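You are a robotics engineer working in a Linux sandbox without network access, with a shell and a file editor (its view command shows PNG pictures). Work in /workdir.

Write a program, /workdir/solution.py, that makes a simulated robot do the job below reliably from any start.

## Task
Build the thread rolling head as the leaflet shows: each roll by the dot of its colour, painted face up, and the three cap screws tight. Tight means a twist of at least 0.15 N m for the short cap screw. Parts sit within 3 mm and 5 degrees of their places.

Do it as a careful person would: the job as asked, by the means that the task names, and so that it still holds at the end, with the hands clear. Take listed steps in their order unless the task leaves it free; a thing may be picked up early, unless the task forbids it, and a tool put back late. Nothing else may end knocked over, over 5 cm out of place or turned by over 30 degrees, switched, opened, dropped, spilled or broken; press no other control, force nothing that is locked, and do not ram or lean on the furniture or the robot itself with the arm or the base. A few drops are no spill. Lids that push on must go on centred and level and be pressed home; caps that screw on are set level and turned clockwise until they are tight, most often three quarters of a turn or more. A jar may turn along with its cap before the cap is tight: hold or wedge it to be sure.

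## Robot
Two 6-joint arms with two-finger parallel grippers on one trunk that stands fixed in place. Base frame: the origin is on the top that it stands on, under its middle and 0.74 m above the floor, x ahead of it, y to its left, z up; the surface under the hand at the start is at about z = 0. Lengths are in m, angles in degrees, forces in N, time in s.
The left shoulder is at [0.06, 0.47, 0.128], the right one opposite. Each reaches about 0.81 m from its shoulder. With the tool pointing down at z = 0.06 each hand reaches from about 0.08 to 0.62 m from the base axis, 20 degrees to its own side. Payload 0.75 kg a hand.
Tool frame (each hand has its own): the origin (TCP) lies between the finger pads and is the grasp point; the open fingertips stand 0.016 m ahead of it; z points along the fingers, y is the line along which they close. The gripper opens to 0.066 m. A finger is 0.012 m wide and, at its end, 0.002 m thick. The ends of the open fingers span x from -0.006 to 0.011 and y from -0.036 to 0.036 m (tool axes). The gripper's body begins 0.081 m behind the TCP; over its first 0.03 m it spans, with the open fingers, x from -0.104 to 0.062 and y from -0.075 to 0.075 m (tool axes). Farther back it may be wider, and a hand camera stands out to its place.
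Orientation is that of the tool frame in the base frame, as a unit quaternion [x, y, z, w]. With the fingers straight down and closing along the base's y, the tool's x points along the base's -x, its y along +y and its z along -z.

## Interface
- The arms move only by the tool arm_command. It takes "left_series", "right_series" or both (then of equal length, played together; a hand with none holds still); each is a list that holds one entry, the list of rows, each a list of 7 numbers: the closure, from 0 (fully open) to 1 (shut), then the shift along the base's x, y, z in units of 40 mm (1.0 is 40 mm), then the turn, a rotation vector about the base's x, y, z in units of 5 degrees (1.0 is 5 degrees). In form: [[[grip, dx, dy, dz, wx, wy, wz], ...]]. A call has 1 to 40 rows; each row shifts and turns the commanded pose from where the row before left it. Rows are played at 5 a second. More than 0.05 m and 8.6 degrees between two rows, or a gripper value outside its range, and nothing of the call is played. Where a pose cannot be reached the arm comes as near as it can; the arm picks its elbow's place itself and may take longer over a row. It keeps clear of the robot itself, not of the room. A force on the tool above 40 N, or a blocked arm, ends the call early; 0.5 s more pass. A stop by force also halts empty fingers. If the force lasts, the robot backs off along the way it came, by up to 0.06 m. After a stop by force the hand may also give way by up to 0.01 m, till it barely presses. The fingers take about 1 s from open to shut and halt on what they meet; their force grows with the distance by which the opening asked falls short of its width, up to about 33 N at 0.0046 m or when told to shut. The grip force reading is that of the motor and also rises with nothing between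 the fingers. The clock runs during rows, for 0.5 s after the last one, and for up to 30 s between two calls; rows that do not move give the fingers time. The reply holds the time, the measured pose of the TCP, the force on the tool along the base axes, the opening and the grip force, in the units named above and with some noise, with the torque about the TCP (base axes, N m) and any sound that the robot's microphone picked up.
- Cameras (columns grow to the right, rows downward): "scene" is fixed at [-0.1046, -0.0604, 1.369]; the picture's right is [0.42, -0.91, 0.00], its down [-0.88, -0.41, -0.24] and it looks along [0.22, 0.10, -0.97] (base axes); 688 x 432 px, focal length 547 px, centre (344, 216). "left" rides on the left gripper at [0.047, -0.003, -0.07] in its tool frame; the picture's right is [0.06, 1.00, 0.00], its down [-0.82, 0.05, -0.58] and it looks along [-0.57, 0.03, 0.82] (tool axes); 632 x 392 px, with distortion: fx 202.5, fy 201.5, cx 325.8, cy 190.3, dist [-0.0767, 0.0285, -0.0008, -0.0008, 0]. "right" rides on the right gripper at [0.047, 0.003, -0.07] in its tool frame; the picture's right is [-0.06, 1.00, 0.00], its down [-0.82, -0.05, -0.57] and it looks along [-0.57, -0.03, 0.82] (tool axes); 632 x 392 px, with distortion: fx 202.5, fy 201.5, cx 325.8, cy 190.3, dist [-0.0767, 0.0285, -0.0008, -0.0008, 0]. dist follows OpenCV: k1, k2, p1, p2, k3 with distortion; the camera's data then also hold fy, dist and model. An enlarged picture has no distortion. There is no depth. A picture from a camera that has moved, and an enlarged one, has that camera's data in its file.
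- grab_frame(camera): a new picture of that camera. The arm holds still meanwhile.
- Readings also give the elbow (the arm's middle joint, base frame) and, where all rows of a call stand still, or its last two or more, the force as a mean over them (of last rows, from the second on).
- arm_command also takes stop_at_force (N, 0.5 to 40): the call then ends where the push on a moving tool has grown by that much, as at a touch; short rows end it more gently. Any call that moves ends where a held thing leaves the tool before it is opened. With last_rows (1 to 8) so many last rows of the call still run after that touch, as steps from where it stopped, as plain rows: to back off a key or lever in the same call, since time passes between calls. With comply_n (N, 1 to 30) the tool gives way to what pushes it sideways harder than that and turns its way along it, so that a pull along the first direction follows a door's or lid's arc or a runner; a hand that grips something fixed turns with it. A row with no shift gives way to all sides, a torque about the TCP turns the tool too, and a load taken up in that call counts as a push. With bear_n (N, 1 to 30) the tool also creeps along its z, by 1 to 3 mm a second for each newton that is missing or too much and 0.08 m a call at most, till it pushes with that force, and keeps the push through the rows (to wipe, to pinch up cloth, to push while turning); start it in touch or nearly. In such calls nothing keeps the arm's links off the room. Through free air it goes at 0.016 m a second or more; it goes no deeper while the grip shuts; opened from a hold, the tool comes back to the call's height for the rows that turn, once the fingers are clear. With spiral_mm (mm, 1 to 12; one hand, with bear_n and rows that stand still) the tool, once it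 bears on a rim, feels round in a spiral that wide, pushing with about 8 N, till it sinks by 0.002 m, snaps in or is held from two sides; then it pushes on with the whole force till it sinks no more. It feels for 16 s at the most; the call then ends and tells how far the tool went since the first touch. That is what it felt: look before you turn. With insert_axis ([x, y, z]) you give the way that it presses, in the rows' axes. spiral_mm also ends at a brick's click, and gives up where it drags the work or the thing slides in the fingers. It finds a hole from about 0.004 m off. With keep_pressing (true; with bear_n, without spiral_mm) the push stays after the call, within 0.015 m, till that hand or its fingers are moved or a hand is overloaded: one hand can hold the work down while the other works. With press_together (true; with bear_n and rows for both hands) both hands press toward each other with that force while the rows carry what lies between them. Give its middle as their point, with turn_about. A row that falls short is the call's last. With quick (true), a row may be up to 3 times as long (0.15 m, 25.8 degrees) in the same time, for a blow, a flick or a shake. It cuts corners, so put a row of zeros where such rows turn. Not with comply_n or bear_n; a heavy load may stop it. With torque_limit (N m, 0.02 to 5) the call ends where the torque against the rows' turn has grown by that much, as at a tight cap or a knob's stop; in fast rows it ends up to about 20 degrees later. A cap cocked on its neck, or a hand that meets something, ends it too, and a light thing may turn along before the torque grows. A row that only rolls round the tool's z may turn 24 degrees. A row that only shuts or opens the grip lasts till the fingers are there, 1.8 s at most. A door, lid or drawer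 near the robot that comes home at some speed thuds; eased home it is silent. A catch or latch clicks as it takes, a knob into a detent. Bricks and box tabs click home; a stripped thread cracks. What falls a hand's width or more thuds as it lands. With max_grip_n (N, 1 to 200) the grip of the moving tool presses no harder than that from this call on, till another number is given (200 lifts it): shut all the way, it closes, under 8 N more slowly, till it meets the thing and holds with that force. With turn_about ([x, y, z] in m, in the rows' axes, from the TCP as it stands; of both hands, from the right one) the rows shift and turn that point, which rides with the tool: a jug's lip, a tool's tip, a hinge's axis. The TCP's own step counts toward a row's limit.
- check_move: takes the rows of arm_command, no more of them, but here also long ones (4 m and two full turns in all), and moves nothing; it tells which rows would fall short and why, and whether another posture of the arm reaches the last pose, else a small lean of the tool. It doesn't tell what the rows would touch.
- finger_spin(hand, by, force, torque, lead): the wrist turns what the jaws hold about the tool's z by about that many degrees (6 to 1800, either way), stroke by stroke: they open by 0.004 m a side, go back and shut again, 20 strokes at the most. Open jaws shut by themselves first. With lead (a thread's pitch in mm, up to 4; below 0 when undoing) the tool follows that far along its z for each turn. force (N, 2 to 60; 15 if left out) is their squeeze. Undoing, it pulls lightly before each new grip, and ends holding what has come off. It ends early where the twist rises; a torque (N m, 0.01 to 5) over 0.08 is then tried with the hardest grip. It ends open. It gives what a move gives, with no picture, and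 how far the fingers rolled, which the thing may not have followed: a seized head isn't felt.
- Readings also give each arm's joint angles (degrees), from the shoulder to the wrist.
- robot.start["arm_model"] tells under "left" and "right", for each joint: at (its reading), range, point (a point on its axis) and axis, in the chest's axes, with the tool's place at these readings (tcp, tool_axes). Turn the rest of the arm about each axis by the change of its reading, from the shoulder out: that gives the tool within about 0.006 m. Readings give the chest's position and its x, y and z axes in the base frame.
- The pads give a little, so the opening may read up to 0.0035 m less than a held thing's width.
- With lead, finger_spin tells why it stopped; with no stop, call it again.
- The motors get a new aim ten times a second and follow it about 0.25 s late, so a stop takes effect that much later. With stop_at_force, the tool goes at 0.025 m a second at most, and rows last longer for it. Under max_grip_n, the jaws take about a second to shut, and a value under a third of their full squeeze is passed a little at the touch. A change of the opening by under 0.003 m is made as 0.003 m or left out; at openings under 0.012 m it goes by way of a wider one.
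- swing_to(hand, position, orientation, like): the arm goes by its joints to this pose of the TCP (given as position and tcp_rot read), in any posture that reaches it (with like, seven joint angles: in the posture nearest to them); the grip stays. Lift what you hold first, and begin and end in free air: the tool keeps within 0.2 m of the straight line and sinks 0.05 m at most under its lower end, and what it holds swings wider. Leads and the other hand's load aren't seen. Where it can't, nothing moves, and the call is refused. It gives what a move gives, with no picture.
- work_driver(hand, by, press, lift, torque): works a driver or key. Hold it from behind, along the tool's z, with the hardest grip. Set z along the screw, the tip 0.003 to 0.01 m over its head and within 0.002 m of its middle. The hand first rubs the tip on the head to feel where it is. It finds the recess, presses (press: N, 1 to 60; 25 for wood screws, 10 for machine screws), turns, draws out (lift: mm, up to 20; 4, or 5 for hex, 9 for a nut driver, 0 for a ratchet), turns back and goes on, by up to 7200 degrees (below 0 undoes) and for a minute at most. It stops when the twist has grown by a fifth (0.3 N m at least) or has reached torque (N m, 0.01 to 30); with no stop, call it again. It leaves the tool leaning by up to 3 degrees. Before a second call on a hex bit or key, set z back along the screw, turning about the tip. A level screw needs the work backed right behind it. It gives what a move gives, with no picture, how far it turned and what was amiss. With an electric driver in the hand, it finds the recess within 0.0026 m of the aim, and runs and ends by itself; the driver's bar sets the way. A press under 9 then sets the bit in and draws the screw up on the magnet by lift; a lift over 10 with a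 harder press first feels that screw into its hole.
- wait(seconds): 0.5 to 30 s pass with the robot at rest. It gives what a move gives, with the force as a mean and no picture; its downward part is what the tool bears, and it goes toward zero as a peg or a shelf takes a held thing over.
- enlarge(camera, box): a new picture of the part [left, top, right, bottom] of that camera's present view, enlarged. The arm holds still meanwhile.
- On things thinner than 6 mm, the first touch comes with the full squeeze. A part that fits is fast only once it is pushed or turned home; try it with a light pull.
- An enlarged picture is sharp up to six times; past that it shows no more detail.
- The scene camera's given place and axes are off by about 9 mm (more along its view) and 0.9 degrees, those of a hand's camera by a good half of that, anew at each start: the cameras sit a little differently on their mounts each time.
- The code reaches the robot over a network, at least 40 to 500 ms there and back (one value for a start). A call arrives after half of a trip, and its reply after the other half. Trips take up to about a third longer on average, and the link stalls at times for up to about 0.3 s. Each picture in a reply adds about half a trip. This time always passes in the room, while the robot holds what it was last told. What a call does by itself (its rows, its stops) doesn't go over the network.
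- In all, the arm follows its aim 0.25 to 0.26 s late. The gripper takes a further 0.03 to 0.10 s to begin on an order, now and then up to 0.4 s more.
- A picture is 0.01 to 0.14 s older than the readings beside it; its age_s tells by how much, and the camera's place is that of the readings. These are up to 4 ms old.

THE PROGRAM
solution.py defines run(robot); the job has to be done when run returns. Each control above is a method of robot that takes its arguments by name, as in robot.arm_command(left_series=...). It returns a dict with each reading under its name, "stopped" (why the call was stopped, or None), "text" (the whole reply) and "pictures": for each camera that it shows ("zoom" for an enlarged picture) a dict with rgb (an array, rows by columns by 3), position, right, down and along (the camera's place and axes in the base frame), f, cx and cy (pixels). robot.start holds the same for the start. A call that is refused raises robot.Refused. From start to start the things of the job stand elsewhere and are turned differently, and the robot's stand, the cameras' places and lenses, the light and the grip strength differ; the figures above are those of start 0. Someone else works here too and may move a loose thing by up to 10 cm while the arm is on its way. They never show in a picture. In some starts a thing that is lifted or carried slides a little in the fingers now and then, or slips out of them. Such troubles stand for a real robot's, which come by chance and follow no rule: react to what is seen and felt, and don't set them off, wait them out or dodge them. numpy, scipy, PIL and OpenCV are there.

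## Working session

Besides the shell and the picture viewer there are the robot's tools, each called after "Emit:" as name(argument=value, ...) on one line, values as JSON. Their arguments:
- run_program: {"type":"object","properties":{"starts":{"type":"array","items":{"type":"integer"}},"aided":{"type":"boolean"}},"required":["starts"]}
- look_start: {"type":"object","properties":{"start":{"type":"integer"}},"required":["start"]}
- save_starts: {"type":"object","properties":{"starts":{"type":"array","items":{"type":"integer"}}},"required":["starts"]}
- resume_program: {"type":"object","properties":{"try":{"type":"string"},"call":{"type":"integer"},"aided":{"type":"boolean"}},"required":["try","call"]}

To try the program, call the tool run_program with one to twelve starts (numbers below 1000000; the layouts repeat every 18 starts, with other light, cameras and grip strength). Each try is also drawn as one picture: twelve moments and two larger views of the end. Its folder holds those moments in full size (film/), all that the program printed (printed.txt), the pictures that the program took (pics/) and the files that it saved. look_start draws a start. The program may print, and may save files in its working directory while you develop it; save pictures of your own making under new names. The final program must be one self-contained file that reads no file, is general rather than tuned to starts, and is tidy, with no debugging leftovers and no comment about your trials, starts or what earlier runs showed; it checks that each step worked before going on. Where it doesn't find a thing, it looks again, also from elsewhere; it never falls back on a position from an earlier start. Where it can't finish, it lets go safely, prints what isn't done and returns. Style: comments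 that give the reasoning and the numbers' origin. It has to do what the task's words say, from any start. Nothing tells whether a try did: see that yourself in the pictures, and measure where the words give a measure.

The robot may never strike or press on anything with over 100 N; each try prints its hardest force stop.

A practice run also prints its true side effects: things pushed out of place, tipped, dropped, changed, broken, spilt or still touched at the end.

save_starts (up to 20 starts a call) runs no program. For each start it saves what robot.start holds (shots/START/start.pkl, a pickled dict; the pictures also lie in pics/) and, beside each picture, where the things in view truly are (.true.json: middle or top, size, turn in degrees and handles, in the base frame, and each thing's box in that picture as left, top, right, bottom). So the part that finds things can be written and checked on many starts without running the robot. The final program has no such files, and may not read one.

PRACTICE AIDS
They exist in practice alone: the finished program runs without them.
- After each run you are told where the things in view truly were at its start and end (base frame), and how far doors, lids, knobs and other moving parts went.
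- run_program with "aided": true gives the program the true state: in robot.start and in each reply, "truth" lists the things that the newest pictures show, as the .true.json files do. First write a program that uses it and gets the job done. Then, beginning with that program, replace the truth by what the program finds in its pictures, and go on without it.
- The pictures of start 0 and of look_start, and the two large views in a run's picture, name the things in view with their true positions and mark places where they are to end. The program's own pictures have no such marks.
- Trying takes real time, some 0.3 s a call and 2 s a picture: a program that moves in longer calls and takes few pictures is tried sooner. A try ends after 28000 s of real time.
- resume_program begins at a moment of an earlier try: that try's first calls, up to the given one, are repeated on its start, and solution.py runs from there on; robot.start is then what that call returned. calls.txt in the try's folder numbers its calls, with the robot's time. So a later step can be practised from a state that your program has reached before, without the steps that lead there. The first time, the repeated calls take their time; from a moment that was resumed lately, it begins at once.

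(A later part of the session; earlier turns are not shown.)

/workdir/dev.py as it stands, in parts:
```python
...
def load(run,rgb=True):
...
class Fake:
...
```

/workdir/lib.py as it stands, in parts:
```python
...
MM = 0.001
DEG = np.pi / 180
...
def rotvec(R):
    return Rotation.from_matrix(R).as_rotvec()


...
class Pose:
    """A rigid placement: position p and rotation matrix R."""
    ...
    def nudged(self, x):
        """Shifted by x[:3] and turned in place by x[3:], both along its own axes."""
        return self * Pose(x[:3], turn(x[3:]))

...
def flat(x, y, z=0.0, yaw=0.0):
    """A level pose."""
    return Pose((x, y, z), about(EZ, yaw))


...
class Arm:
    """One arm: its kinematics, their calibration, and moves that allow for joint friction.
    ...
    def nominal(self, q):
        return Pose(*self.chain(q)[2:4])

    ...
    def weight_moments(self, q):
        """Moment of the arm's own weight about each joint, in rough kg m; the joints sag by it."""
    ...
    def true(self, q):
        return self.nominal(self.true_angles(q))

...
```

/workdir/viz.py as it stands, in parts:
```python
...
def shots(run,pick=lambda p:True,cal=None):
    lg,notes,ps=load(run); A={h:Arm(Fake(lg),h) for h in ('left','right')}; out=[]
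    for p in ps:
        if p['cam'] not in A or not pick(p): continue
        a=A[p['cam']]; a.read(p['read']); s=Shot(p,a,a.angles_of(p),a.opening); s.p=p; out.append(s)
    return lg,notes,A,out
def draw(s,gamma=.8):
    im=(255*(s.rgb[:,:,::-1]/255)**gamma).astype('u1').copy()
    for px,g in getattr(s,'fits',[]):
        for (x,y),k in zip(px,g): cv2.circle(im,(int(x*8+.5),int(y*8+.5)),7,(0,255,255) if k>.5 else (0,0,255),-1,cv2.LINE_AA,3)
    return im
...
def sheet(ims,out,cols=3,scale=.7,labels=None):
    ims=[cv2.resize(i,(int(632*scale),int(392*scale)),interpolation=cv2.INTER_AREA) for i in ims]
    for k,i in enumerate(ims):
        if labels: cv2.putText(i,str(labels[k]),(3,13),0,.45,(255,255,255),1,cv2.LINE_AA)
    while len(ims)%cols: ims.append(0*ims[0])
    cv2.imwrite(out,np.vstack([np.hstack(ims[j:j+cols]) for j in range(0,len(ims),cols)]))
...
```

View /workdir/v/a.png

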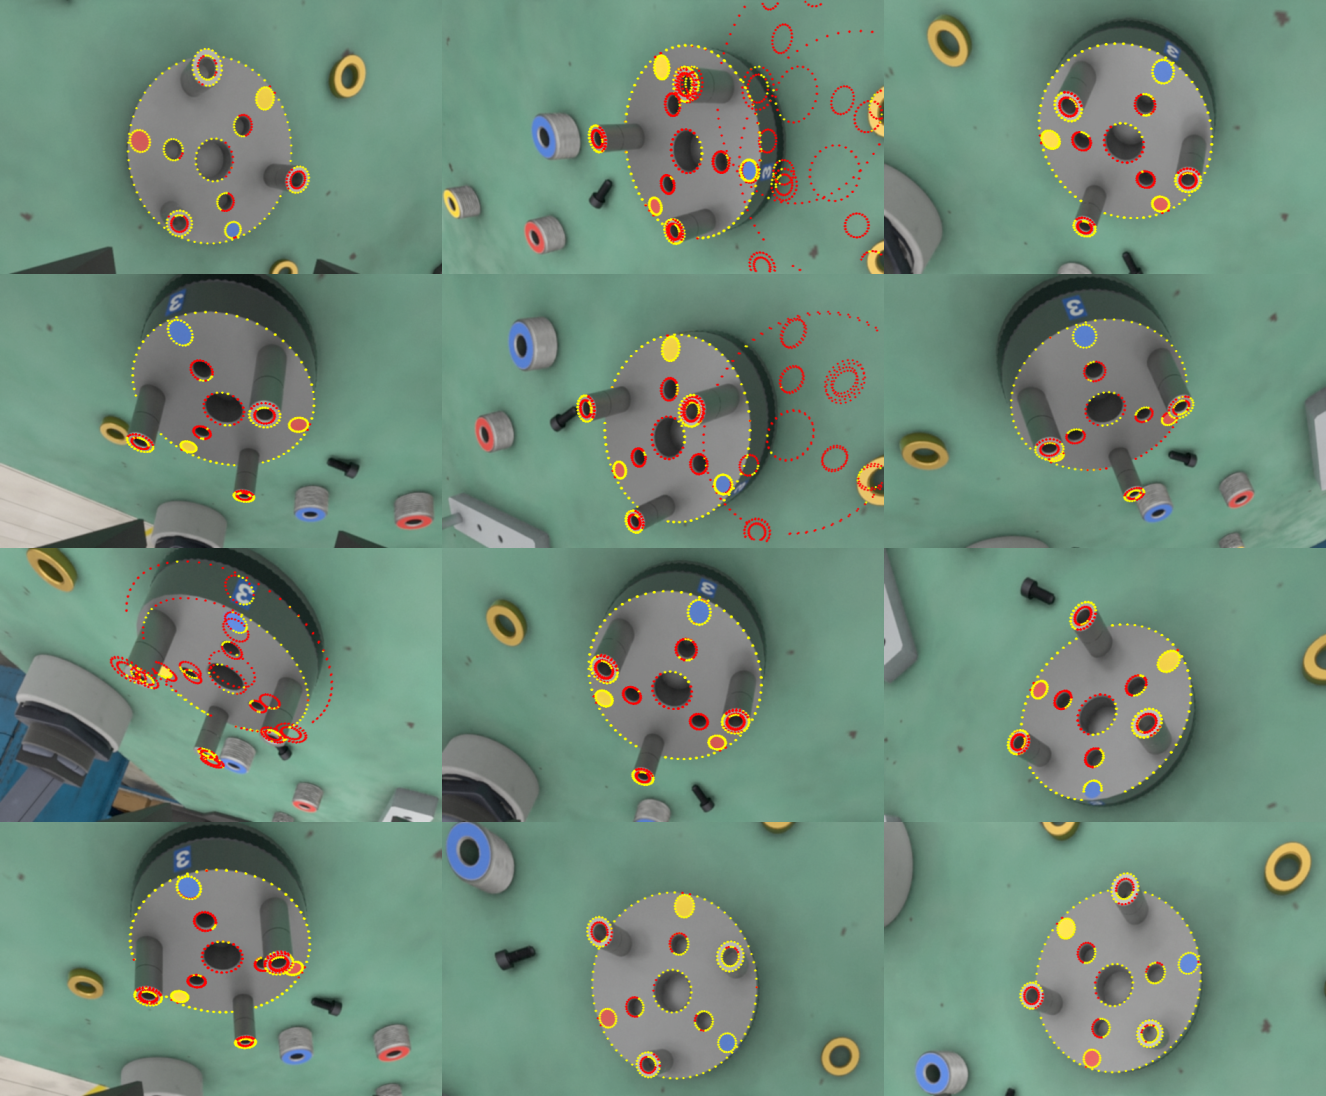

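```bash
cd /workdir && cat > a7.py <<'E'
from viz import *
np.set_printoptions(precision=2,suppress=True,linewidth=200)
D=pickle.load(open('v/cal2.pkl','rb'))
for (st,h),V in D.items():
    lg,_=pickle.load(open(f'runs/006_start{st}/log.pkl','rb')); A=Arm(Fake(lg),h)
    T=[t for t in lg[0][2]['truth'] if 'body' in t['name']][0]
    q=np.array([v[0] for v in V]); way=np.array([v[3] for v in V]); W=A.weight_moments(q)
    def res(x,use):
        off,m,b,sag,bl=x[:6],x[6:12],x[12:15],x[15:21]*use[0],x[21:27]*use[1]
        M=A.read_mount.nudged(m); B=flat(b[0],b[1],0,b[2]); o=[]
        for k,v in enumerate(V):
            P=A.nominal(q[k]+off+sag*W[k]+bl*way[k])*M*Pose(v[1],v[2])
            o+=[(P([0,0,.04])-B([0,0,.04]))/MM,rotvec(P.R@B.R.T)/DEG*2]
        return np.r_[np.ravel(o),off/(3*DEG)*.5,m[:3]/.005*.5,m[3:]/DEG*.5,x[15:21]/np.array([1,3,3,20,20,20])/DEG*.5,x[21:]/(.5*DEG)*.5]
    P=A.nominal(q[0])*A.read_mount*Pose(V[0][1],V[0][2])
    print(st,h,len(V))
    for use in ((0,0),(1,0),(0,1),(1,1)):
        x0=np.zeros(27); x0[12:15]=P.p[0],P.p[1],P.yaw
        r=least_squares(res,x0,args=(use,),loss='soft_l1',x_scale=.01); x=r.x; e=r.fun[:6*len(V)].reshape(-1,6)
        print('  ',use,'rms',np.sqrt((e**2).mean(0))/[1,1,1,2,2,2],'off',x[:6]/DEG,'m',x[6:9]/MM,x[9:12]/DEG,'dB',(x[12:14]-T['centre'][:2])/MM)
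        if use==(1,1): print('      sag',x[15:21]/DEG,'bl',x[21:]/DEG)
E
python3 a7.py
```

```text
0 left 22
   (0, 0) rms [0.17 0.17 0.24 0.13 0.11 0.04] off [ 0.01 -0.3   0.33 -2.23 -0.43  1.55] m [-0.76 -0.06  7.03] [ 0.31 -0.19  0.1 ] dB [-5.69 -4.61]
   (1, 0) rms [0.15 0.17 0.26 0.12 0.09 0.03] off [ 0.   -0.08  0.41 -2.22 -0.44  1.55] m [-0.75  0.04  6.83] [ 0.34 -0.19  0.1 ] dB [-5.41 -5.04]
   (0, 1) rms [0.16 0.17 0.22 0.13 0.11 0.04] off [ 0.02 -0.32  0.36 -2.24 -0.43  1.55] m [-0.79 -0.07  7.01] [ 0.31 -0.19  0.1 ] dB [-5.79 -4.51]
   (1, 1) rms [0.14 0.17 0.24 0.12 0.09 0.03] off [ 0.   -0.04  0.38 -2.23 -0.44  1.55] m [-0.78  0.01  6.81] [ 0.34 -0.19  0.1 ] dB [-5.47 -5.07]
      sag [-0.   -0.22 -0.41 -1.99 -0.2  -3.72] bl [ 0.    0.02  0.01 -0.01  0.    0.  ]
0 right 14
   (0, 0) rms [0.16 0.24 0.21 0.07 0.11 0.04] off [-0.01 -0.09  0.25 -2.38 -2.02 -2.73] m [ 2.33 -2.95 -3.16] [ 0.19  0.5  -0.09] dB [11.93 -5.83]
   (1, 0) rms [0.15 0.23 0.2  0.08 0.1  0.04] off [-0.01  0.02 -0.15 -2.39 -2.01 -2.73] m [ 2.27 -2.86 -3.32] [ 0.2   0.5  -0.09] dB [12.04 -5.61]
   (0, 1) rms [0.14 0.23 0.2  0.07 0.11 0.04] off [-0.01 -0.05  0.22 -2.39 -2.03 -2.72] m [ 2.31 -2.86 -3.34] [ 0.19  0.49 -0.09] dB [11.96 -5.81]
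   (1, 1) rms [0.12 0.23 0.2  0.08 0.1  0.04] off [-0.01  0.08 -0.26 -2.39 -2.03 -2.73] m [ 2.23 -2.78 -3.49] [ 0.19  0.49 -0.09] dB [12.11 -5.6 ]
      sag [-0.   -0.08  0.98 -1.16 -0.03 -4.08] bl [-0.01  0.    0.   -0.01  0.02 -0.01]
4 left 20
   (0, 0) rms [0.18 0.2  0.21 0.12 0.1  0.07] off [-0.   -0.14  0.21 -1.99  0.43 -1.27] m [ 0.37 -1.28 -7.55] [ 0.39 -0.2  -0.33] dB [-5.96 -3.68]
   (1, 0) rms [0.17 0.19 0.21 0.12 0.1  0.06] off [ 0.   -0.25  0.31 -2.01  0.43 -1.29] m [ 0.35 -1.35 -7.46] [ 0.38 -0.2  -0.33] dB [-6.17 -3.53]
   (0, 1) rms [0.17 0.2  0.21 0.12 0.1  0.07] off [ 0.   -0.14  0.22 -1.99  0.42 -1.27] m [ 0.36 -1.28 -7.55] [ 0.39 -0.2  -0.33] dB [-5.97 -3.68]
   (1, 1) rms [0.16 0.19 0.22 0.12 0.1  0.06] off [ 0.   -0.27  0.36 -2.01  0.41 -1.29] m [ 0.35 -1.34 -7.48] [ 0.38 -0.2  -0.33] dB [-6.19 -3.51]
      sag [ 0.    0.09 -0.18  0.62  0.72 -6.99] bl [-0.   -0.    0.   -0.    0.    0.02]
4 right 13
   (0, 0) rms [0.13 0.23 0.17 0.06 0.08 0.04] off [-0.   -0.12  0.06  0.45 -0.38  1.36] m [ 3.86 -1.24  1.14] [-0.04 -0.39 -0.24] dB [0.73 0.22]
   (1, 0) rms [0.14 0.22 0.15 0.05 0.06 0.03] off [-0.   -0.13 -0.29  0.41 -0.38  1.42] m [ 3.85 -1.16  1.04] [-0.02 -0.4  -0.23] dB [1.01 0.24]
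   (0, 1) rms [0.14 0.2  0.18 0.05 0.07 0.04] off [ 0.   -0.13  0.08  0.45 -0.39  1.35] m [ 3.87 -1.23  1.08] [-0.04 -0.39 -0.24] dB [0.67 0.12]
   (1, 1) rms [0.16 0.19 0.15 0.05 0.06 0.03] off [ 0.   -0.16 -0.32  0.41 -0.38  1.4 ] m [ 3.85 -1.16  1.02] [-0.02 -0.39 -0.23] dB [0.92 0.13]
      sag [-0.    0.05  0.95 -0.52 -0.99 -2.82] bl [ 0.   -0.01 -0.02  0.    0.   -0.  ]
6 left 22
   (0, 0) rms [0.2  0.28 0.25 0.07 0.12 0.02] off [-0.   -0.22  0.35  1.63 -0.05 -1.59] m [ 0.06  0.55 12.18] [ 0.18 -0.15 -0.32] dB [2.34 3.56]
   (1, 0) rms [0.18 0.23 0.23 0.07 0.1  0.02] off [ 0.   -0.42  0.73  1.61 -0.   -1.54] m [ 0.08  0.37 12.49] [ 0.16 -0.15 -0.32] dB [1.98 4.09]
   (0, 1) rms [0.2  0.25 0.22 0.07 0.11 0.02] off [-0.   -0.26  0.39  1.63 -0.07 -1.64] m [ 0.05  0.54 12.17] [ 0.19 -0.13 -0.32] dB [2.23 3.66]
   (1, 1) rms [0.18 0.2  0.22 0.07 0.09 0.02] off [ 0.   -0.45  0.96  1.61 -0.02 -1.58] m [ 0.04  0.39 12.39] [ 0.17 -0.14 -0.31] dB [1.83 4.17]
      sag [-0.    0.1  -1.09  2.22 -0.94 -2.03] bl [-0.01  0.   -0.   -0.04 -0.01 -0.01]
6 right 13
   (0, 0) rms [0.28 0.3  0.17 0.1  0.13 0.04] off [ 0.01 -0.14  0.68 -2.53  0.04  1.49] m [-0.2   1.43  6.35] [ 0.29 -0.3  -0.01] dB [ 4.02 -5.09]
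   (1, 0) rms [0.25 0.29 0.16 0.11 0.11 0.05] off [ 0.01 -0.15  0.4  -2.56  0.05  1.57] m [-0.23  1.33  6.5 ] [ 0.28 -0.33 -0.01] dB [ 4.35 -5.05]
   (0, 1) rms [0.29 0.26 0.2  0.1  0.12 0.04] off [ 0.02 -0.1   0.63 -2.55  0.05  1.53] m [-0.26  1.46  6.34] [ 0.31 -0.3   0.  ] dB [ 4.14 -4.97]
   (1, 1) rms [0.24 0.26 0.21 0.1  0.11 0.05] off [ 0.01 -0.2   0.31 -2.58  0.08  1.6 ] m [-0.28  1.22  6.69] [ 0.29 -0.33 -0.01] dB [ 4.56 -5.13]
      sag [0.   0.13 0.62 0.08 2.35 0.2 ] bl [0.   0.   0.02 0.01 0.   0.01]
7 left 22
   (0, 0) rms [0.14 0.13 0.21 0.06 0.07 0.03] off [ 0.    0.02  0.07  0.74  0.05 -0.2 ] m [-1.18  5.43 -5.15] [0.12 0.02 0.04] dB [0.53 0.77]
   (1, 0) rms [0.13 0.1  0.17 0.06 0.07 0.03] off [ 0.   -0.1   0.35  0.73  0.08 -0.22] m [-1.18  5.37 -5.14] [0.1  0.02 0.03] dB [0.27 0.95]
   (0, 1) rms [0.13 0.13 0.21 0.05 0.07 0.03] off [-0.    0.02  0.08  0.75  0.04 -0.2 ] m [-1.17  5.46 -5.18] [0.12 0.02 0.04] dB [0.54 0.79]
   (1, 1) rms [0.13 0.09 0.17 0.06 0.07 0.03] off [ 0.   -0.09  0.34  0.73  0.09 -0.22] m [-1.17  5.34 -5.1 ] [0.1  0.02 0.03] dB [0.3  0.95]
      sag [ 0.    0.17 -0.67  1.29  1.46 -0.18] bl [ 0.   -0.   -0.    0.01  0.01 -0.01]
7 right 10
   (0, 0) rms [0.14 0.15 0.27 0.06 0.07 0.03] off [ 0.    0.26 -0.27  2.27 -0.11 -2.78] m [-1.79  1.15 -1.38] [-0.87  0.4   0.  ] dB [-7.86  1.8 ]
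   (1, 0) rms [0.13 0.14 0.23 0.07 0.06 0.03] off [-0.    0.53 -0.61  2.25 -0.11 -2.76] m [-1.75  1.27 -1.52] [-0.86  0.4   0.  ] dB [-7.56  2.21]
   (0, 1) rms [0.14 0.12 0.26 0.05 0.05 0.04] off [-0.    0.25 -0.26  2.25 -0.09 -2.8 ] m [-1.79  1.18 -1.34] [-0.85  0.39 -0.  ] dB [-7.96  1.66]
   (1, 1) rms [0.1  0.11 0.19 0.06 0.05 0.04] off [ 0.    0.48 -0.62  2.27 -0.09 -2.78] m [-1.7   1.01 -0.92] [-0.85  0.38 -0.01] dB [-7.86  2.18]
      sag [ 0.   -0.24  0.64  1.92  0.99 -0.38] bl [0.01 0.02 0.03 0.02 0.02 0.04]
```

```bash
cd /workdir && cat > a8.py <<'E'
from viz import *
np.set_printoptions(precision=2,suppress=True,linewidth=200)
for st in (0,4,6,7):
    lg,notes=pickle.load(open(f'runs/006_start{st}/log.pkl','rb'))
    for h in ('left','right'):
        A=Arm(Fake(lg),h); N=[k for i,a,k in notes if a[1]==h]; big=[];small=[]; eb=[];es=[]
        for k0,k in zip(N[:-1],N[1:]):
            d=k['at']-k0['q']; e=(A.nominal(k['q']).p-A.nominal(k['at']).p)/MM
            lead=(k['aim']-k['q'])
            (big if abs(d).max()>5*DEG else small).append(np.where(abs(d)>.3*DEG,(k['q']-k['at'])*np.sign(d),np.nan)/DEG); (eb if abs(d).max()>5*DEG else es).append(e)
        print(st,h,'big over',np.nanmean(big,0),'sd',np.nanstd(big,0),'tcp rms',np.sqrt((np.array(eb)**2).mean(0)),'| small',np.nanmean(small,0),np.sqrt((np.array(es)**2).mean(0)))
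        if st==0 and h=='left':
            for k0,k in list(zip(N[:-1],N[1:]))[5:24]: print('   d',(k['at']-k0['q'])/DEG,'err',(k['q']-k['at'])/DEG,(A.nominal(k['q']).p-A.nominal(k['at']).p)/MM)
E
python3 a8.py 2>&1 | grep -v Warn
```

```text
0 left big over [-0.55 -0.09 -0.6  -0.89 -0.79 -3.54] sd [1.24 1.62 2.31 1.78 2.45 7.02] tcp rms [5.22 1.78 5.26] | small [-0.4  -0.16 -0.24 -0.17 -0.32  0.02] [2.47 1.33 2.48]
   d [-32.06 -12.28  -5.48  47.89   4.94 -99.56] err [-0.67  0.28 -0.22  1.16  0.51 -0.6 ] [-0.58 -0.2  -0.72]
   d [ 0.67 -0.28  0.22 -1.16 -0.51  0.6 ] err [ 0.37  0.02 -0.31 -0.35  0.03  0.5 ] [ 1.46 -0.29  1.96]
   d [-0.37  0.    0.31  0.35 -0.03 -0.5 ] err [-0.14 -0.11 -0.15  0.43 -0.03 -0.22] [ 0.48 -0.22  1.91]
   d [ 0.14  0.09  0.15 -0.43  0.03  0.22] err [ 0.1   0.64 -0.   -0.28  0.35  0.08] [-0.02 -0.29 -4.55]
   d [-0.1  -0.6   0.92  0.34 -1.31 -0.19] err [-0.42 -0.38 -0.12  0.71 -0.15 -0.69] [-0.42 -0.38  3.63]
   d [ 0.42  0.44  1.03 -0.64 -0.81  0.58] err [ 0.28  0.4   0.32 -0.47 -0.29  0.42] [ 0.46 -0.28 -4.23]
   d [-0.32 -0.04 -2.71  0.36  2.32 -0.23] err [ 0.12 -0.45  0.13  0.02  0.18  0.12] [0.01 2.08 1.48]
   d [ 43.95   0.79  12.8  -57.68  -1.03 -11.85] err [-0.93  0.14 -0.42  1.73 -0.82 -2.91] [ 0.79 -1.17 -1.33]
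   d [-22.54  37.56 -43.12  30.45  27.87 109.09] err [-0.02  1.53 -1.22 -0.32  2.34  0.37] [-2.62  0.47 -4.53]
   d [ -31.5   -13.77    9.23   47.66  -10.73 -183.67] err [ 1.86  2.48 -3.57 -3.12  3.94 13.48] [ 5.5   1.18 -3.74]
   d [ -1.86  -2.48   3.57   3.12  -3.94 -13.48] err [ 1.86  2.41 -3.53 -3.05  3.94 13.48] [ 5.59  1.41 -3.31]
   d [ -1.86  -2.41   3.53   3.05  -3.94 -13.48] err [ 1.68  2.39 -3.54 -2.81  3.95 12.68] [ 5.11  1.06 -2.72]
   d [ -1.68  -2.39   3.54   2.81  -3.95 -12.68] err [ 1.68  2.37 -3.52 -2.81  3.96 12.69] [ 5.1   1.2  -2.79]
   d [ -1.68  -2.27   4.36   2.95  -4.79 -13.14] err [ 1.67  2.26 -4.35 -2.95  4.81 13.14] [5.02 1.27 2.3 ]
   d [ -1.67  -2.15   5.18   3.09  -5.64 -13.59] err [ 1.67  2.08 -5.1  -3.09  5.59 13.59] [4.95 1.47 7.4 ]
   d [ -1.3   -2.49   3.62   2.75  -4.07 -12.33] err [ 1.3   2.49 -3.61 -2.75  4.08 12.33] [ 2.79  0.01 -3.02]
   d [ 35.29  17.72 -20.39 -48.13  11.23 170.9 ] err [ 0.22  2.12 -3.04 -0.17  3.77 -1.44] [ 0.44  1.33 -1.29]
   d [ -39.84   15.46  -34.82   55.13   25.52 -223.21] err [ 4.37  4.11 -5.68 -4.73  3.46 28.95] [ 21.29   4.81 -16.26]
   d [ 27.43 -16.45  37.46 -36.07 -30.67  47.24] err [ 0.89  0.33 -0.45 -1.21  1.09 -0.36] [1.64 3.33 0.34]
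0 right big over [-1.67 -2.03 -5.65 -2.74 -5.3  -0.27] sd [2.34 3.69 8.46 3.21 8.28 1.99] tcp rms [13.17  3.81 17.97] | small [-0.11 -0.28 -0.19 -0.04 -0.15 -0.01] [0.85 1.16 2.45]
4 left big over [-1.32 -4.64 -9.32 -3.49 -7.05 -7.28] sd [ 2.61 10.   18.34  6.87 13.88 15.49] tcp rms [ 5.03 26.26 16.45] | small [ 0.02  0.1  -0.18 -0.06 -0.03  0.13] [0.89 0.79 1.99]
4 right big over [-1.89 -3.67 -7.64 -5.2  -2.56 -8.66] sd [ 2.33  6.03 11.35  7.14  3.69 14.6 ] tcp rms [ 7.28 38.73 16.17] | small [ 0.03 -0.02  0.06  0.1   0.15  0.17] [0.7  1.03 1.18]
6 left big over [-0.25  0.01 -0.32 -0.41  0.04 -0.91] sd [1.64 1.52 1.9  2.18 1.65 5.46] tcp rms [6.16 5.29 7.13] | small [ 0.15  0.1  -0.08  0.06 -0.03  0.12] [1.09 1.17 1.73]
6 right big over [-0.91 -0.29 -1.45 -1.55 -1.2  -3.36] sd [1.6  2.   3.42 1.99 3.77 8.  ] tcp rms [10.6   4.54 10.79] | small [ 0.09 -0.25 -0.43 -0.24 -0.16 -0.24] [1.1  0.86 1.61]
7 left big over [ 0.19  0.52 -0.07  0.32  0.11  0.06] sd [0.42 0.51 0.46 0.5  0.75 0.52] tcp rms [1.19 0.89 3.14] | small [ 0.06  0.47 -0.03  0.09  0.    0.15] [0.88 0.82 1.87]
7 right big over [-0.15  0.55  0.69 -0.84  0.27  0.83] sd [0.69 1.96 4.38 1.84 3.2  1.79] tcp rms [2.95 1.24 5.39] | small [-0.03 -0.27  0.02  0.09  0.16  0.25] [1.14 0.77 2.23]
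```

```bash
cd /workdir && cat > a8.py <<'E'
from viz import *
import collections
np.set_printoptions(precision=1,suppress=True,linewidth=200)
for st in (0,4,6,7):
    lg,notes=pickle.load(open(f'runs/006_start{st}/log.pkl','rb'))
    n=0
    for i,a,k in notes:
        e=(k['q']-k['at'])/DEG
        if abs(e).max()>3.5:
            n+=1
            if n<7:
                r=lg[i][2]; rows=np.array(list(lg[i][1].values())[0][0])
                print(st,i,a[1],len(rows),'q',k['at']/DEG,'e',e,k['upset'],'|',r['text'].split('time_s')[0][:300].replace('\n',' '),'|', r['text'].split('chest axes')[-1][50:300].replace('\n',' '))
E
python3 a8.py; cat runs/006_start0/printed.txt | head -20
```

```text
0 38 left 22 q [-78.5   2.7  92.7  27.1  73.  -95.8] e [ 1.9  2.5 -3.6 -3.1  3.9 13.5] out of reach |  | 0]]
0 39 left 2 q [-78.5   2.7  92.7  27.1  73.  -95.8] e [ 1.9  2.4 -3.5 -3.1  3.9 13.5] out of reach |  | 0]]
0 40 left 2 q [-78.5   2.7  92.7  27.1  73.  -95.8] e [ 1.7  2.4 -3.5 -2.8  4.  12.7] out of reach |  | 0]]
0 41 left 2 q [-78.5   2.7  92.7  27.1  73.  -95.8] e [ 1.7  2.4 -3.5 -2.8  4.  12.7] out of reach |  | 0]]
0 42 left 2 q [-78.5   2.8  93.5  27.3  72.1 -96.2] e [ 1.7  2.3 -4.4 -3.   4.8 13.1] out of reach |  | 0]]
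0 43 left 2 q [-78.5   2.9  94.4  27.4  71.3 -96.7] e [ 1.7  2.1 -5.1 -3.1  5.6 13.6] out of reach |  | 0]]
4 74 left 8 q [ -83.1   -2.3  103.2   28.6   64.6 -120.7] e [  6.4  24.3 -44.3 -17.1  34.3  38.7] out of reach |  | 0]]
4 75 left 5 q [ -83.1   -2.3  103.2   28.6   64.6 -120.7] e [  6.4  24.3 -44.2 -17.1  34.3  38.7] out of reach |  | 0]]
4 76 left 5 q [ -83.1   -2.3  103.2   28.6   64.6 -120.7] e [  6.4  24.2 -44.2 -17.1  34.3  38.7] out of reach |  | 0]]
4 77 left 5 q [ -83.1   -2.3  103.2   28.6   64.6 -120.7] e [  6.4  24.2 -44.2 -17.   34.3  38.7] out of reach |  | 0]]
4 78 left 5 q [ -83.1   -2.1  104.    28.8   63.8 -121.2] e [  6.4  24.  -45.  -17.2  35.1  39.2] out of reach |  | 0]]
4 79 left 5 q [ -83.1   -1.9  104.7   29.    63.  -121.7] e [  6.4  23.8 -45.7 -17.5  35.9  39.7] out of reach |  | 0]]
6 46 left 22 q [-55.3  17.   57.9  -5.7 100.7  22.3] e [ 0.2  3.2 -4.9 -1.1  4.4 -0.6] None |  | 0]]
6 70 left 23 q [-81.2  23.6  62.7  31.5  92.   37.1] e [  4.5  -5.4   6.5  -7.7  -3.  -29.4] out of reach |  | 0]]
6 96 left 6 q [-83.8  19.1  57.5  20.7 106.2  25.9] e [ 7.2  3.4 -1.4 -7.8 -1.2  6.3] out of reach |  | 0]]
6 115 right 17 q [62.8 41.  41.8 -1.  91.4 40.6] e [ 0.1  2.6 -4.6 -1.3  4.4  0.2] None |  | 0]]
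6 123 right 9 q [ 82.5  31.   45.4 -21.4  93.3   7.8] e [-5.6  4.1 -2.5  6.6  0.8  8.3] out of reach |  | 0]]
6 125 right 20 q [ 45.2  27.7  47.2  34.2 108.9 119.8] e [  0.5   3.9 -10.4  -1.    7.7   4.9] None |  | 0]]
7 125 right 15 q [64.9 41.2 34.1 32.3 79.1 79.3] e [  0.8   6.7 -15.5  -3.6   8.7   5.5] None |  | 0]]
7 135 right 11 q [ 64.5  42.4  32.3  32.7  81.5 102.1] e [ 0.3  2.9 -6.8 -2.4  3.8  3.2] None |  | 0]]
7 137 right 7 q [79.  30.5 59.9  9.2 47.  93.6] e [-2.3  3.7 -7.8  4.3  8.6  1.9] out of reach |  | 0]]
7 149 right 13 q [ 75.4  23.8  62.1  17.3  60.2 -41. ] e [-0.6  2.1 -4.1  2.2  4.4 -1. ] None |  | 0]]
upset out of reach : 0.0661
right_finger_force: 0.2
right_joint angles: [35.8, -23.7, 0.0, 109.1, 0.3, 94.0, 35.5]
right_elbow: [0.006, -0.5089, 0.4272]
left joints allow a turn about the tool's z of: [250.0, -90.0]
chest position: [-0.0, -0.0001, 0.1281]
chest axes: [[1.0, 0.0, 0.0], [0.0, 1.0, 0.0], [0.0, 0.0, 1.0]]
upset out of reach : 0.0661
right_finger_force: 0.1
right_joint angles: [35.8, -23.8, 0.0, 109.1, 0.2, 94.0, 35.5]
right_elbow: [0.006, -0.5089, 0.4272]
left joints allow a turn about the tool's z of: [280.0, -60.0]
chest position: [-0.0, -0.0001, 0.1281]
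chest axes: [[1.0, 0.0, 0.0], [0.0, 1.0, 0.0], [0.0, 0.0, 1.0]]
upset out of reach 0.0661
right_finger_force: 0.0
right_joint angles: [35.7, -23.9, 0.0, 109.1, 0.2, 94.0, 35.5]
right_elbow: [0.0061, -0.5088, 0.4261]
left joints allow a turn about the tool's z of: [120.0, -220.0]
chest position: [-0.0, -0.0001, 0.1281]
```

```bash
cd /workdir && cat > a8.py <<'E'
from viz import *
np.set_printoptions(precision=2,suppress=True,linewidth=200,formatter={'float':lambda x:f'{x:6.2f}'})
for st,h in ((7,'left'),):
    lg,notes=pickle.load(open(f'runs/006_start{st}/log.pkl','rb'))
    A=Arm(Fake(lg),h); N=[k for i,a,k in notes if a[1]==h]
    for k0,k in list(zip(N[:-1],N[1:]))[5:52]:
        d=(k['at']-k0['q'])/DEG
        print('BIG' if abs(d).max()>5 else '   ','d',np.clip(d,-9,9),'err',(k['q']-k['at'])/DEG,(A.nominal(k['q']).p-A.nominal(k['at']).p)/MM)
E
python3 a8.py
```

```text
BIG d [ -9.00   9.00  -9.00   9.00   9.00  -9.00] err [ -0.38   1.75  -1.42   0.53   2.04   0.52] [  0.14  -1.58  -0.85]
    d [  0.38  -1.75   1.42  -0.53  -2.04  -0.52] err [ -0.04  -0.26  -0.18  -0.06   0.26  -0.29] [ -0.78   0.87   2.20]
    d [  0.04   0.26   0.18   0.06  -0.26   0.29] err [  0.13   0.48   0.11   0.24  -0.18   0.29] [  1.89  -0.94  -2.86]
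    d [ -0.13  -0.48  -0.11  -0.24   0.18  -0.29] err [ -0.11  -0.44  -0.18  -0.36   0.15  -0.43] [ -2.07   0.48   2.90]
    d [  0.11   0.31   1.27   0.33  -1.11   0.29] err [  0.05   0.46  -0.16   0.11   0.02   0.33] [  1.06  -1.22  -1.48]
    d [ -0.05  -0.57   1.23  -0.14  -0.98  -0.47] err [ -0.26  -0.28  -0.07  -0.09   0.07  -0.45] [ -1.71   0.06   1.68]
    d [  0.67   1.11  -3.79   0.24   2.86   1.31] err [  0.10   0.53   0.13   0.20   0.10   0.04] [  1.31  -0.26  -3.13]
BIG d [  7.97   9.00  -9.00  -9.00   1.16   9.00] err [  0.72   0.25   0.05  -1.00   0.42   0.39] [  0.71   1.65  -1.23]
BIG d [  8.41   4.59   9.00  -9.00   9.00   9.00] err [  0.43   0.86  -0.29  -1.37   1.38  -1.01] [ -0.38   0.17   1.13]
BIG d [  9.00  -9.00   9.00  -9.00  -9.00   9.00] err [  0.26  -0.27  -0.54  -0.22   1.35   0.04] [ -2.05   0.30   5.11]
    d [ -0.26   0.27   0.54   0.22  -1.35  -0.04] err [ -0.06   1.06   0.15   0.09   0.15   0.26] [  0.33   0.26  -3.06]
    d [  0.06  -1.06  -0.15  -0.09  -0.15  -0.26] err [  0.09  -0.65  -0.36  -0.11   0.05  -0.38] [  0.44   0.05   3.20]
    d [ -0.09   0.65   0.36   0.11  -0.05   0.38] err [ -0.28   0.55   0.08   0.10  -0.06   0.33] [  0.15  -0.42  -1.93]
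    d [  0.28  -0.26   0.68   0.06  -0.77   0.35] err [  0.13  -0.43   0.07   0.12   0.13   0.18] [ -1.19   0.42   0.76]
    d [ -0.13   0.74   0.68   0.00  -0.97   0.49] err [  0.06   0.32  -0.09   0.04   0.16  -0.29] [  0.28   0.40  -0.29]
    d [ -0.64  -1.21  -1.28  -0.59   1.25  -1.60] err [ -0.02  -0.83  -0.01  -0.24   0.18  -0.41] [ -1.51  -0.95   2.80]
BIG d [ -9.00   9.00  -9.00   9.00   5.92  -9.00] err [  0.55   1.11   0.06   0.20   0.51   1.29] [  2.76   0.53  -4.13]
BIG d [  9.00  -2.23   1.96  -9.00  -7.94   9.00] err [  0.42  -0.38   0.01  -0.31  -0.11   0.15] [  0.40   0.69   1.65]
BIG d [  9.00  -9.00   9.00  -9.00  -9.00   9.00] err [  0.71  -0.50  -0.15  -0.17   0.76   0.29] [ -0.44   1.32   2.45]
    d [ -0.71   0.50   0.15   0.17  -0.76  -0.29] err [ -0.29   0.74   0.17  -0.04  -0.11  -0.43] [ -0.83  -0.57  -2.85]
    d [  0.29  -0.74  -0.17   0.04   0.11   0.43] err [  0.04  -0.71   0.02   0.28   0.21   0.08] [ -0.82   1.18   1.30]
    d [ -0.04   0.71   0.00  -0.28  -0.21  -0.08] err [ -0.13   0.91  -0.10  -0.41  -0.30  -0.05] [  1.15  -1.97  -1.20]
    d [  0.13  -0.60   0.91   0.23  -0.65   0.69] err [  0.14  -0.93  -0.10   0.20  -0.01  -0.07] [  0.56   0.79   2.68]
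    d [ -0.14   1.26   0.92  -0.39  -0.96   0.73] err [  0.08   0.79   0.07  -0.25   0.33   0.48] [ -1.08  -0.25  -2.00]
    d [ -1.52  -0.71  -2.44   0.62   0.84  -3.01] err [ -0.04  -0.48   0.02   0.11   0.06  -0.31] [ -0.56   0.42   1.03]
BIG d [ -9.00   9.00  -9.00   9.00   9.00  -9.00] err [ -0.34   0.81   0.18   0.50   0.05  -0.16] [ -0.19  -0.03  -5.62]
BIG d [ -1.40  -9.00   9.00   9.00   3.83  -9.00] err [ -0.40   0.14  -0.96   1.05   0.69   0.27] [  2.32  -0.14   4.34]
BIG d [  9.00   9.00  -9.00  -9.00   7.12   9.00] err [  0.00   1.20  -0.39  -0.24   0.91  -0.66] [ -0.18  -0.54  -3.37]
    d [  0.00  -1.20   0.39   0.24  -0.91   0.66] err [  0.06  -0.01  -0.29   0.23   0.11   0.17] [  1.26   0.52   1.12]
    d [ -0.07   0.00   0.29  -0.23  -0.11  -0.17] err [ -0.11  -0.05  -0.16  -0.47  -0.07  -0.36] [ -0.48  -2.19   1.19]
    d [  0.11   0.06   0.16   0.47   0.07   0.36] err [  0.20   0.17   0.15   0.16   0.03   0.25] [  0.56   1.52  -1.55]
    d [ -0.20   0.00   0.62  -0.10  -0.92   0.00] err [ -0.22   0.14   0.09  -0.14  -0.10   0.08] [ -0.94  -1.37  -1.07]
    d [  0.22   0.00   0.66   0.20  -0.79   0.18] err [  0.06   0.07  -0.12   0.13   0.02   0.14] [  0.86   0.37  -0.04]
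    d [ -0.84  -0.03  -1.46  -0.54   1.27  -1.34] err [ -0.25   0.02  -0.48   0.03   0.43  -0.27] [ -0.35  -1.07   2.24]
BIG d [  8.76  -8.00   7.00  -4.57   0.18   9.00] err [  0.16  -0.15   0.23  -0.05  -0.13   0.09] [ -0.20   0.67  -0.27]
BIG d [  9.00  -9.00   9.00  -0.51  -9.00  -9.00] err [ -0.40  -0.68  -0.21   0.26   0.03  -0.58] [ -0.01  -0.26   2.38]
BIG d [ -9.00   9.00  -9.00   9.00   9.00  -9.00] err [  0.09   0.82   0.01   0.13   0.46   0.43] [  0.57   0.91  -3.48]
    d [ -0.09  -0.82   0.00  -0.13  -0.46  -0.43] err [ -0.10  -0.02  -0.12  -0.07  -0.02  -0.30] [ -0.48  -0.77   0.42]
    d [  0.10   0.00   0.11   0.07   0.00   0.30] err [ -0.04  -0.12   0.19   0.26  -0.12   0.36] [  0.36   0.71  -0.16]
    d [  0.04   0.14  -0.19  -0.26   0.14  -0.36] err [ -0.01   0.06   0.21  -0.07  -0.15  -0.27] [ -0.36   0.18  -1.28]
    d [  0.00   0.13   0.49   0.06  -0.74   0.25] err [  0.13   0.16  -0.13   0.07  -0.02   0.13] [  1.12  -0.26  -0.49]
    d [ -0.12   0.05   0.81  -0.08  -0.86  -0.15] err [  0.07   0.03  -0.07  -0.04  -0.07  -0.12] [  0.45  -0.33  -0.10]
    d [  0.31  -0.55  -0.69   0.29   1.34   0.55] err [  0.01  -0.24  -0.08   0.12   0.28   0.34] [  0.07   0.80   2.13]
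BIG d [ -2.09  -9.00   9.00   1.80  -9.00  -9.00] err [ -0.48  -0.19  -0.13   0.57   0.30  -0.67] [ -0.49   0.32   1.82]
BIG d [  9.00  -9.00   9.00  -9.00  -7.69   9.00] err [  0.30  -0.33   0.06  -0.38   0.20   0.01] [ -0.55  -0.02   1.60]
BIG d [ -9.00   9.00  -9.00   9.00   6.64   9.00] err [  0.18   1.22  -0.42  -0.24   0.96   0.31] [ -0.10   0.19  -3.13]
    d [ -0.18  -1.22   0.42   0.24  -0.96  -0.31] err [  0.18  -0.24  -0.20  -0.14  -0.01   0.31] [  0.42  -0.38   1.95]
```

```bash
cd /workdir
cat > a9.py <<'E'
from viz import *
lg,notes,A,S=shots('runs/006_start4',lambda p:p['tag']=='survey')
sheet([draw(s) for s in S],'v/a.png',cols=4,scale=.7)
import collections
C=collections.Counter()
for st in range(18):
    T=pickle.load(open(f'shots/{st}/start.pkl','rb'))
    import json
    names={}
    for f in glob.glob(f'shots/{st}/**/*.true.json',recursive=True):
        j=json.load(open(f)); j=j if isinstance(j,list) else j.get('things',j)
        for t in j: names[t['name'],tuple(np.round(t['centre'],2))]=t
    for (n,_),t in names.items(): C[n]+=1
    if st==4:
        for t in names.values(): print({k:v for k,v in t.items() if k!='box'})
print(C)
E
python3 a9.py
```

```text
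{'name': 'rolling head body', 'centre': [0.22, 0.111, 0.035], 'size': [0.112, 0.112, 0.069], 'yaw': 35.0, 'tilt': 0, 'foot_top_z': [0.0, 0.069]}
{'name': 'roll spindle', 'centre': [0.476, 0.175, 0.036], 'size': [0.014, 0.014, 0.061], 'yaw': -102.0, 'tilt': 0, 'foot_top_z': [0.005, 0.066]}
{'name': 'bronze thrust ring', 'centre': [0.31, 0.226, 0.004], 'size': [0.026, 0.025, 0.008], 'yaw': 118.0, 'tilt': 0, 'foot_top_z': [0.0, 0.009]}
{'name': 'red thread roll', 'centre': [0.25, -0.118, 0.013], 'size': [0.036, 0.036, 0.026], 'yaw': -105.0, 'tilt': 0, 'foot_top_z': [0.0, 0.026]}
{'name': 'roll spindle', 'centre': [0.466, 0.132, 0.036], 'size': [0.014, 0.014, 0.061], 'yaw': -102.0, 'tilt': 0, 'foot_top_z': [0.005, 0.066]}
{'name': 'bronze thrust ring', 'centre': [0.1, 0.145, 0.004], 'size': [0.026, 0.025, 0.008], 'yaw': -99.0, 'tilt': 0, 'foot_top_z': [0.0, 0.009]}
{'name': 'yellow thread roll', 'centre': [0.191, -0.268, 0.013], 'size': [0.036, 0.036, 0.026], 'yaw': -162.0, 'tilt': 0, 'foot_top_z': [0.0, 0.026]}
{'name': 'roll spindle', 'centre': [0.457, 0.089, 0.036], 'size': [0.014, 0.014, 0.061], 'yaw': -102.0, 'tilt': 0, 'foot_top_z': [0.005, 0.066]}
{'name': 'bronze thrust ring', 'centre': [0.23, 0.233, 0.004], 'size': [0.026, 0.025, 0.008], 'yaw': -97.0, 'tilt': 0, 'foot_top_z': [0.0, 0.009]}
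{'name': 'blue thread roll', 'centre': [0.173, -0.046, 0.013], 'size': [0.036, 0.036, 0.026], 'yaw': 168.0, 'tilt': 0, 'foot_top_z': [0.0, 0.026]}
{'name': 'front plate', 'centre': [0.389, 0.364, 0.011], 'size': [0.099, 0.096, 0.022], 'yaw': -159.0, 'tilt': 0, 'foot_top_z': [0.0, 0.022]}
{'name': 'short cap screw', 'centre': [0.227, -0.017, 0.005], 'size': [0.013, 0.013, 0.028], 'yaw': 122.0, 'tilt': 80, 'foot_top_z': [-0.003, 0.014]}
{'name': 'short cap screw', 'centre': [0.467, -0.073, 0.005], 'size': [0.013, 0.013, 0.028], 'yaw': 46.0, 'tilt': 81, 'foot_top_z': [-0.005, 0.016]}
{'name': 'short cap screw', 'centre': [0.479, -0.135, 0.005], 'size': [0.013, 0.013, 0.028], 'yaw': -14.0, 'tilt': 81, 'foot_top_z': [-0.005, 0.016]}
{'name': 'yellow hex key', 'centre': [0.365, -0.212, 0.065], 'size': [0.072, 0.018, 0.12], 'yaw': -3.0, 'tilt': 0, 'foot_top_z': [0.005, 0.125], 'handles': [[0.365, -0.212, 0.115]]}
{'name': 'spindle block', 'centre': [0.466, 0.132, 0.011], 'size': [0.132, 0.044, 0.022], 'yaw': -102.0, 'tilt': 0, 'foot_top_z': [0.0, 0.022]}
Counter({'roll spindle': 54, 'bronze thrust ring': 53, 'short cap screw': 53, 'rolling head body': 18, 'red thread roll': 18, 'yellow thread roll': 18, 'blue thread roll': 18, 'front plate': 18, 'yellow hex key': 18, 'spindle block': 13, 'screw block': 7})
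```

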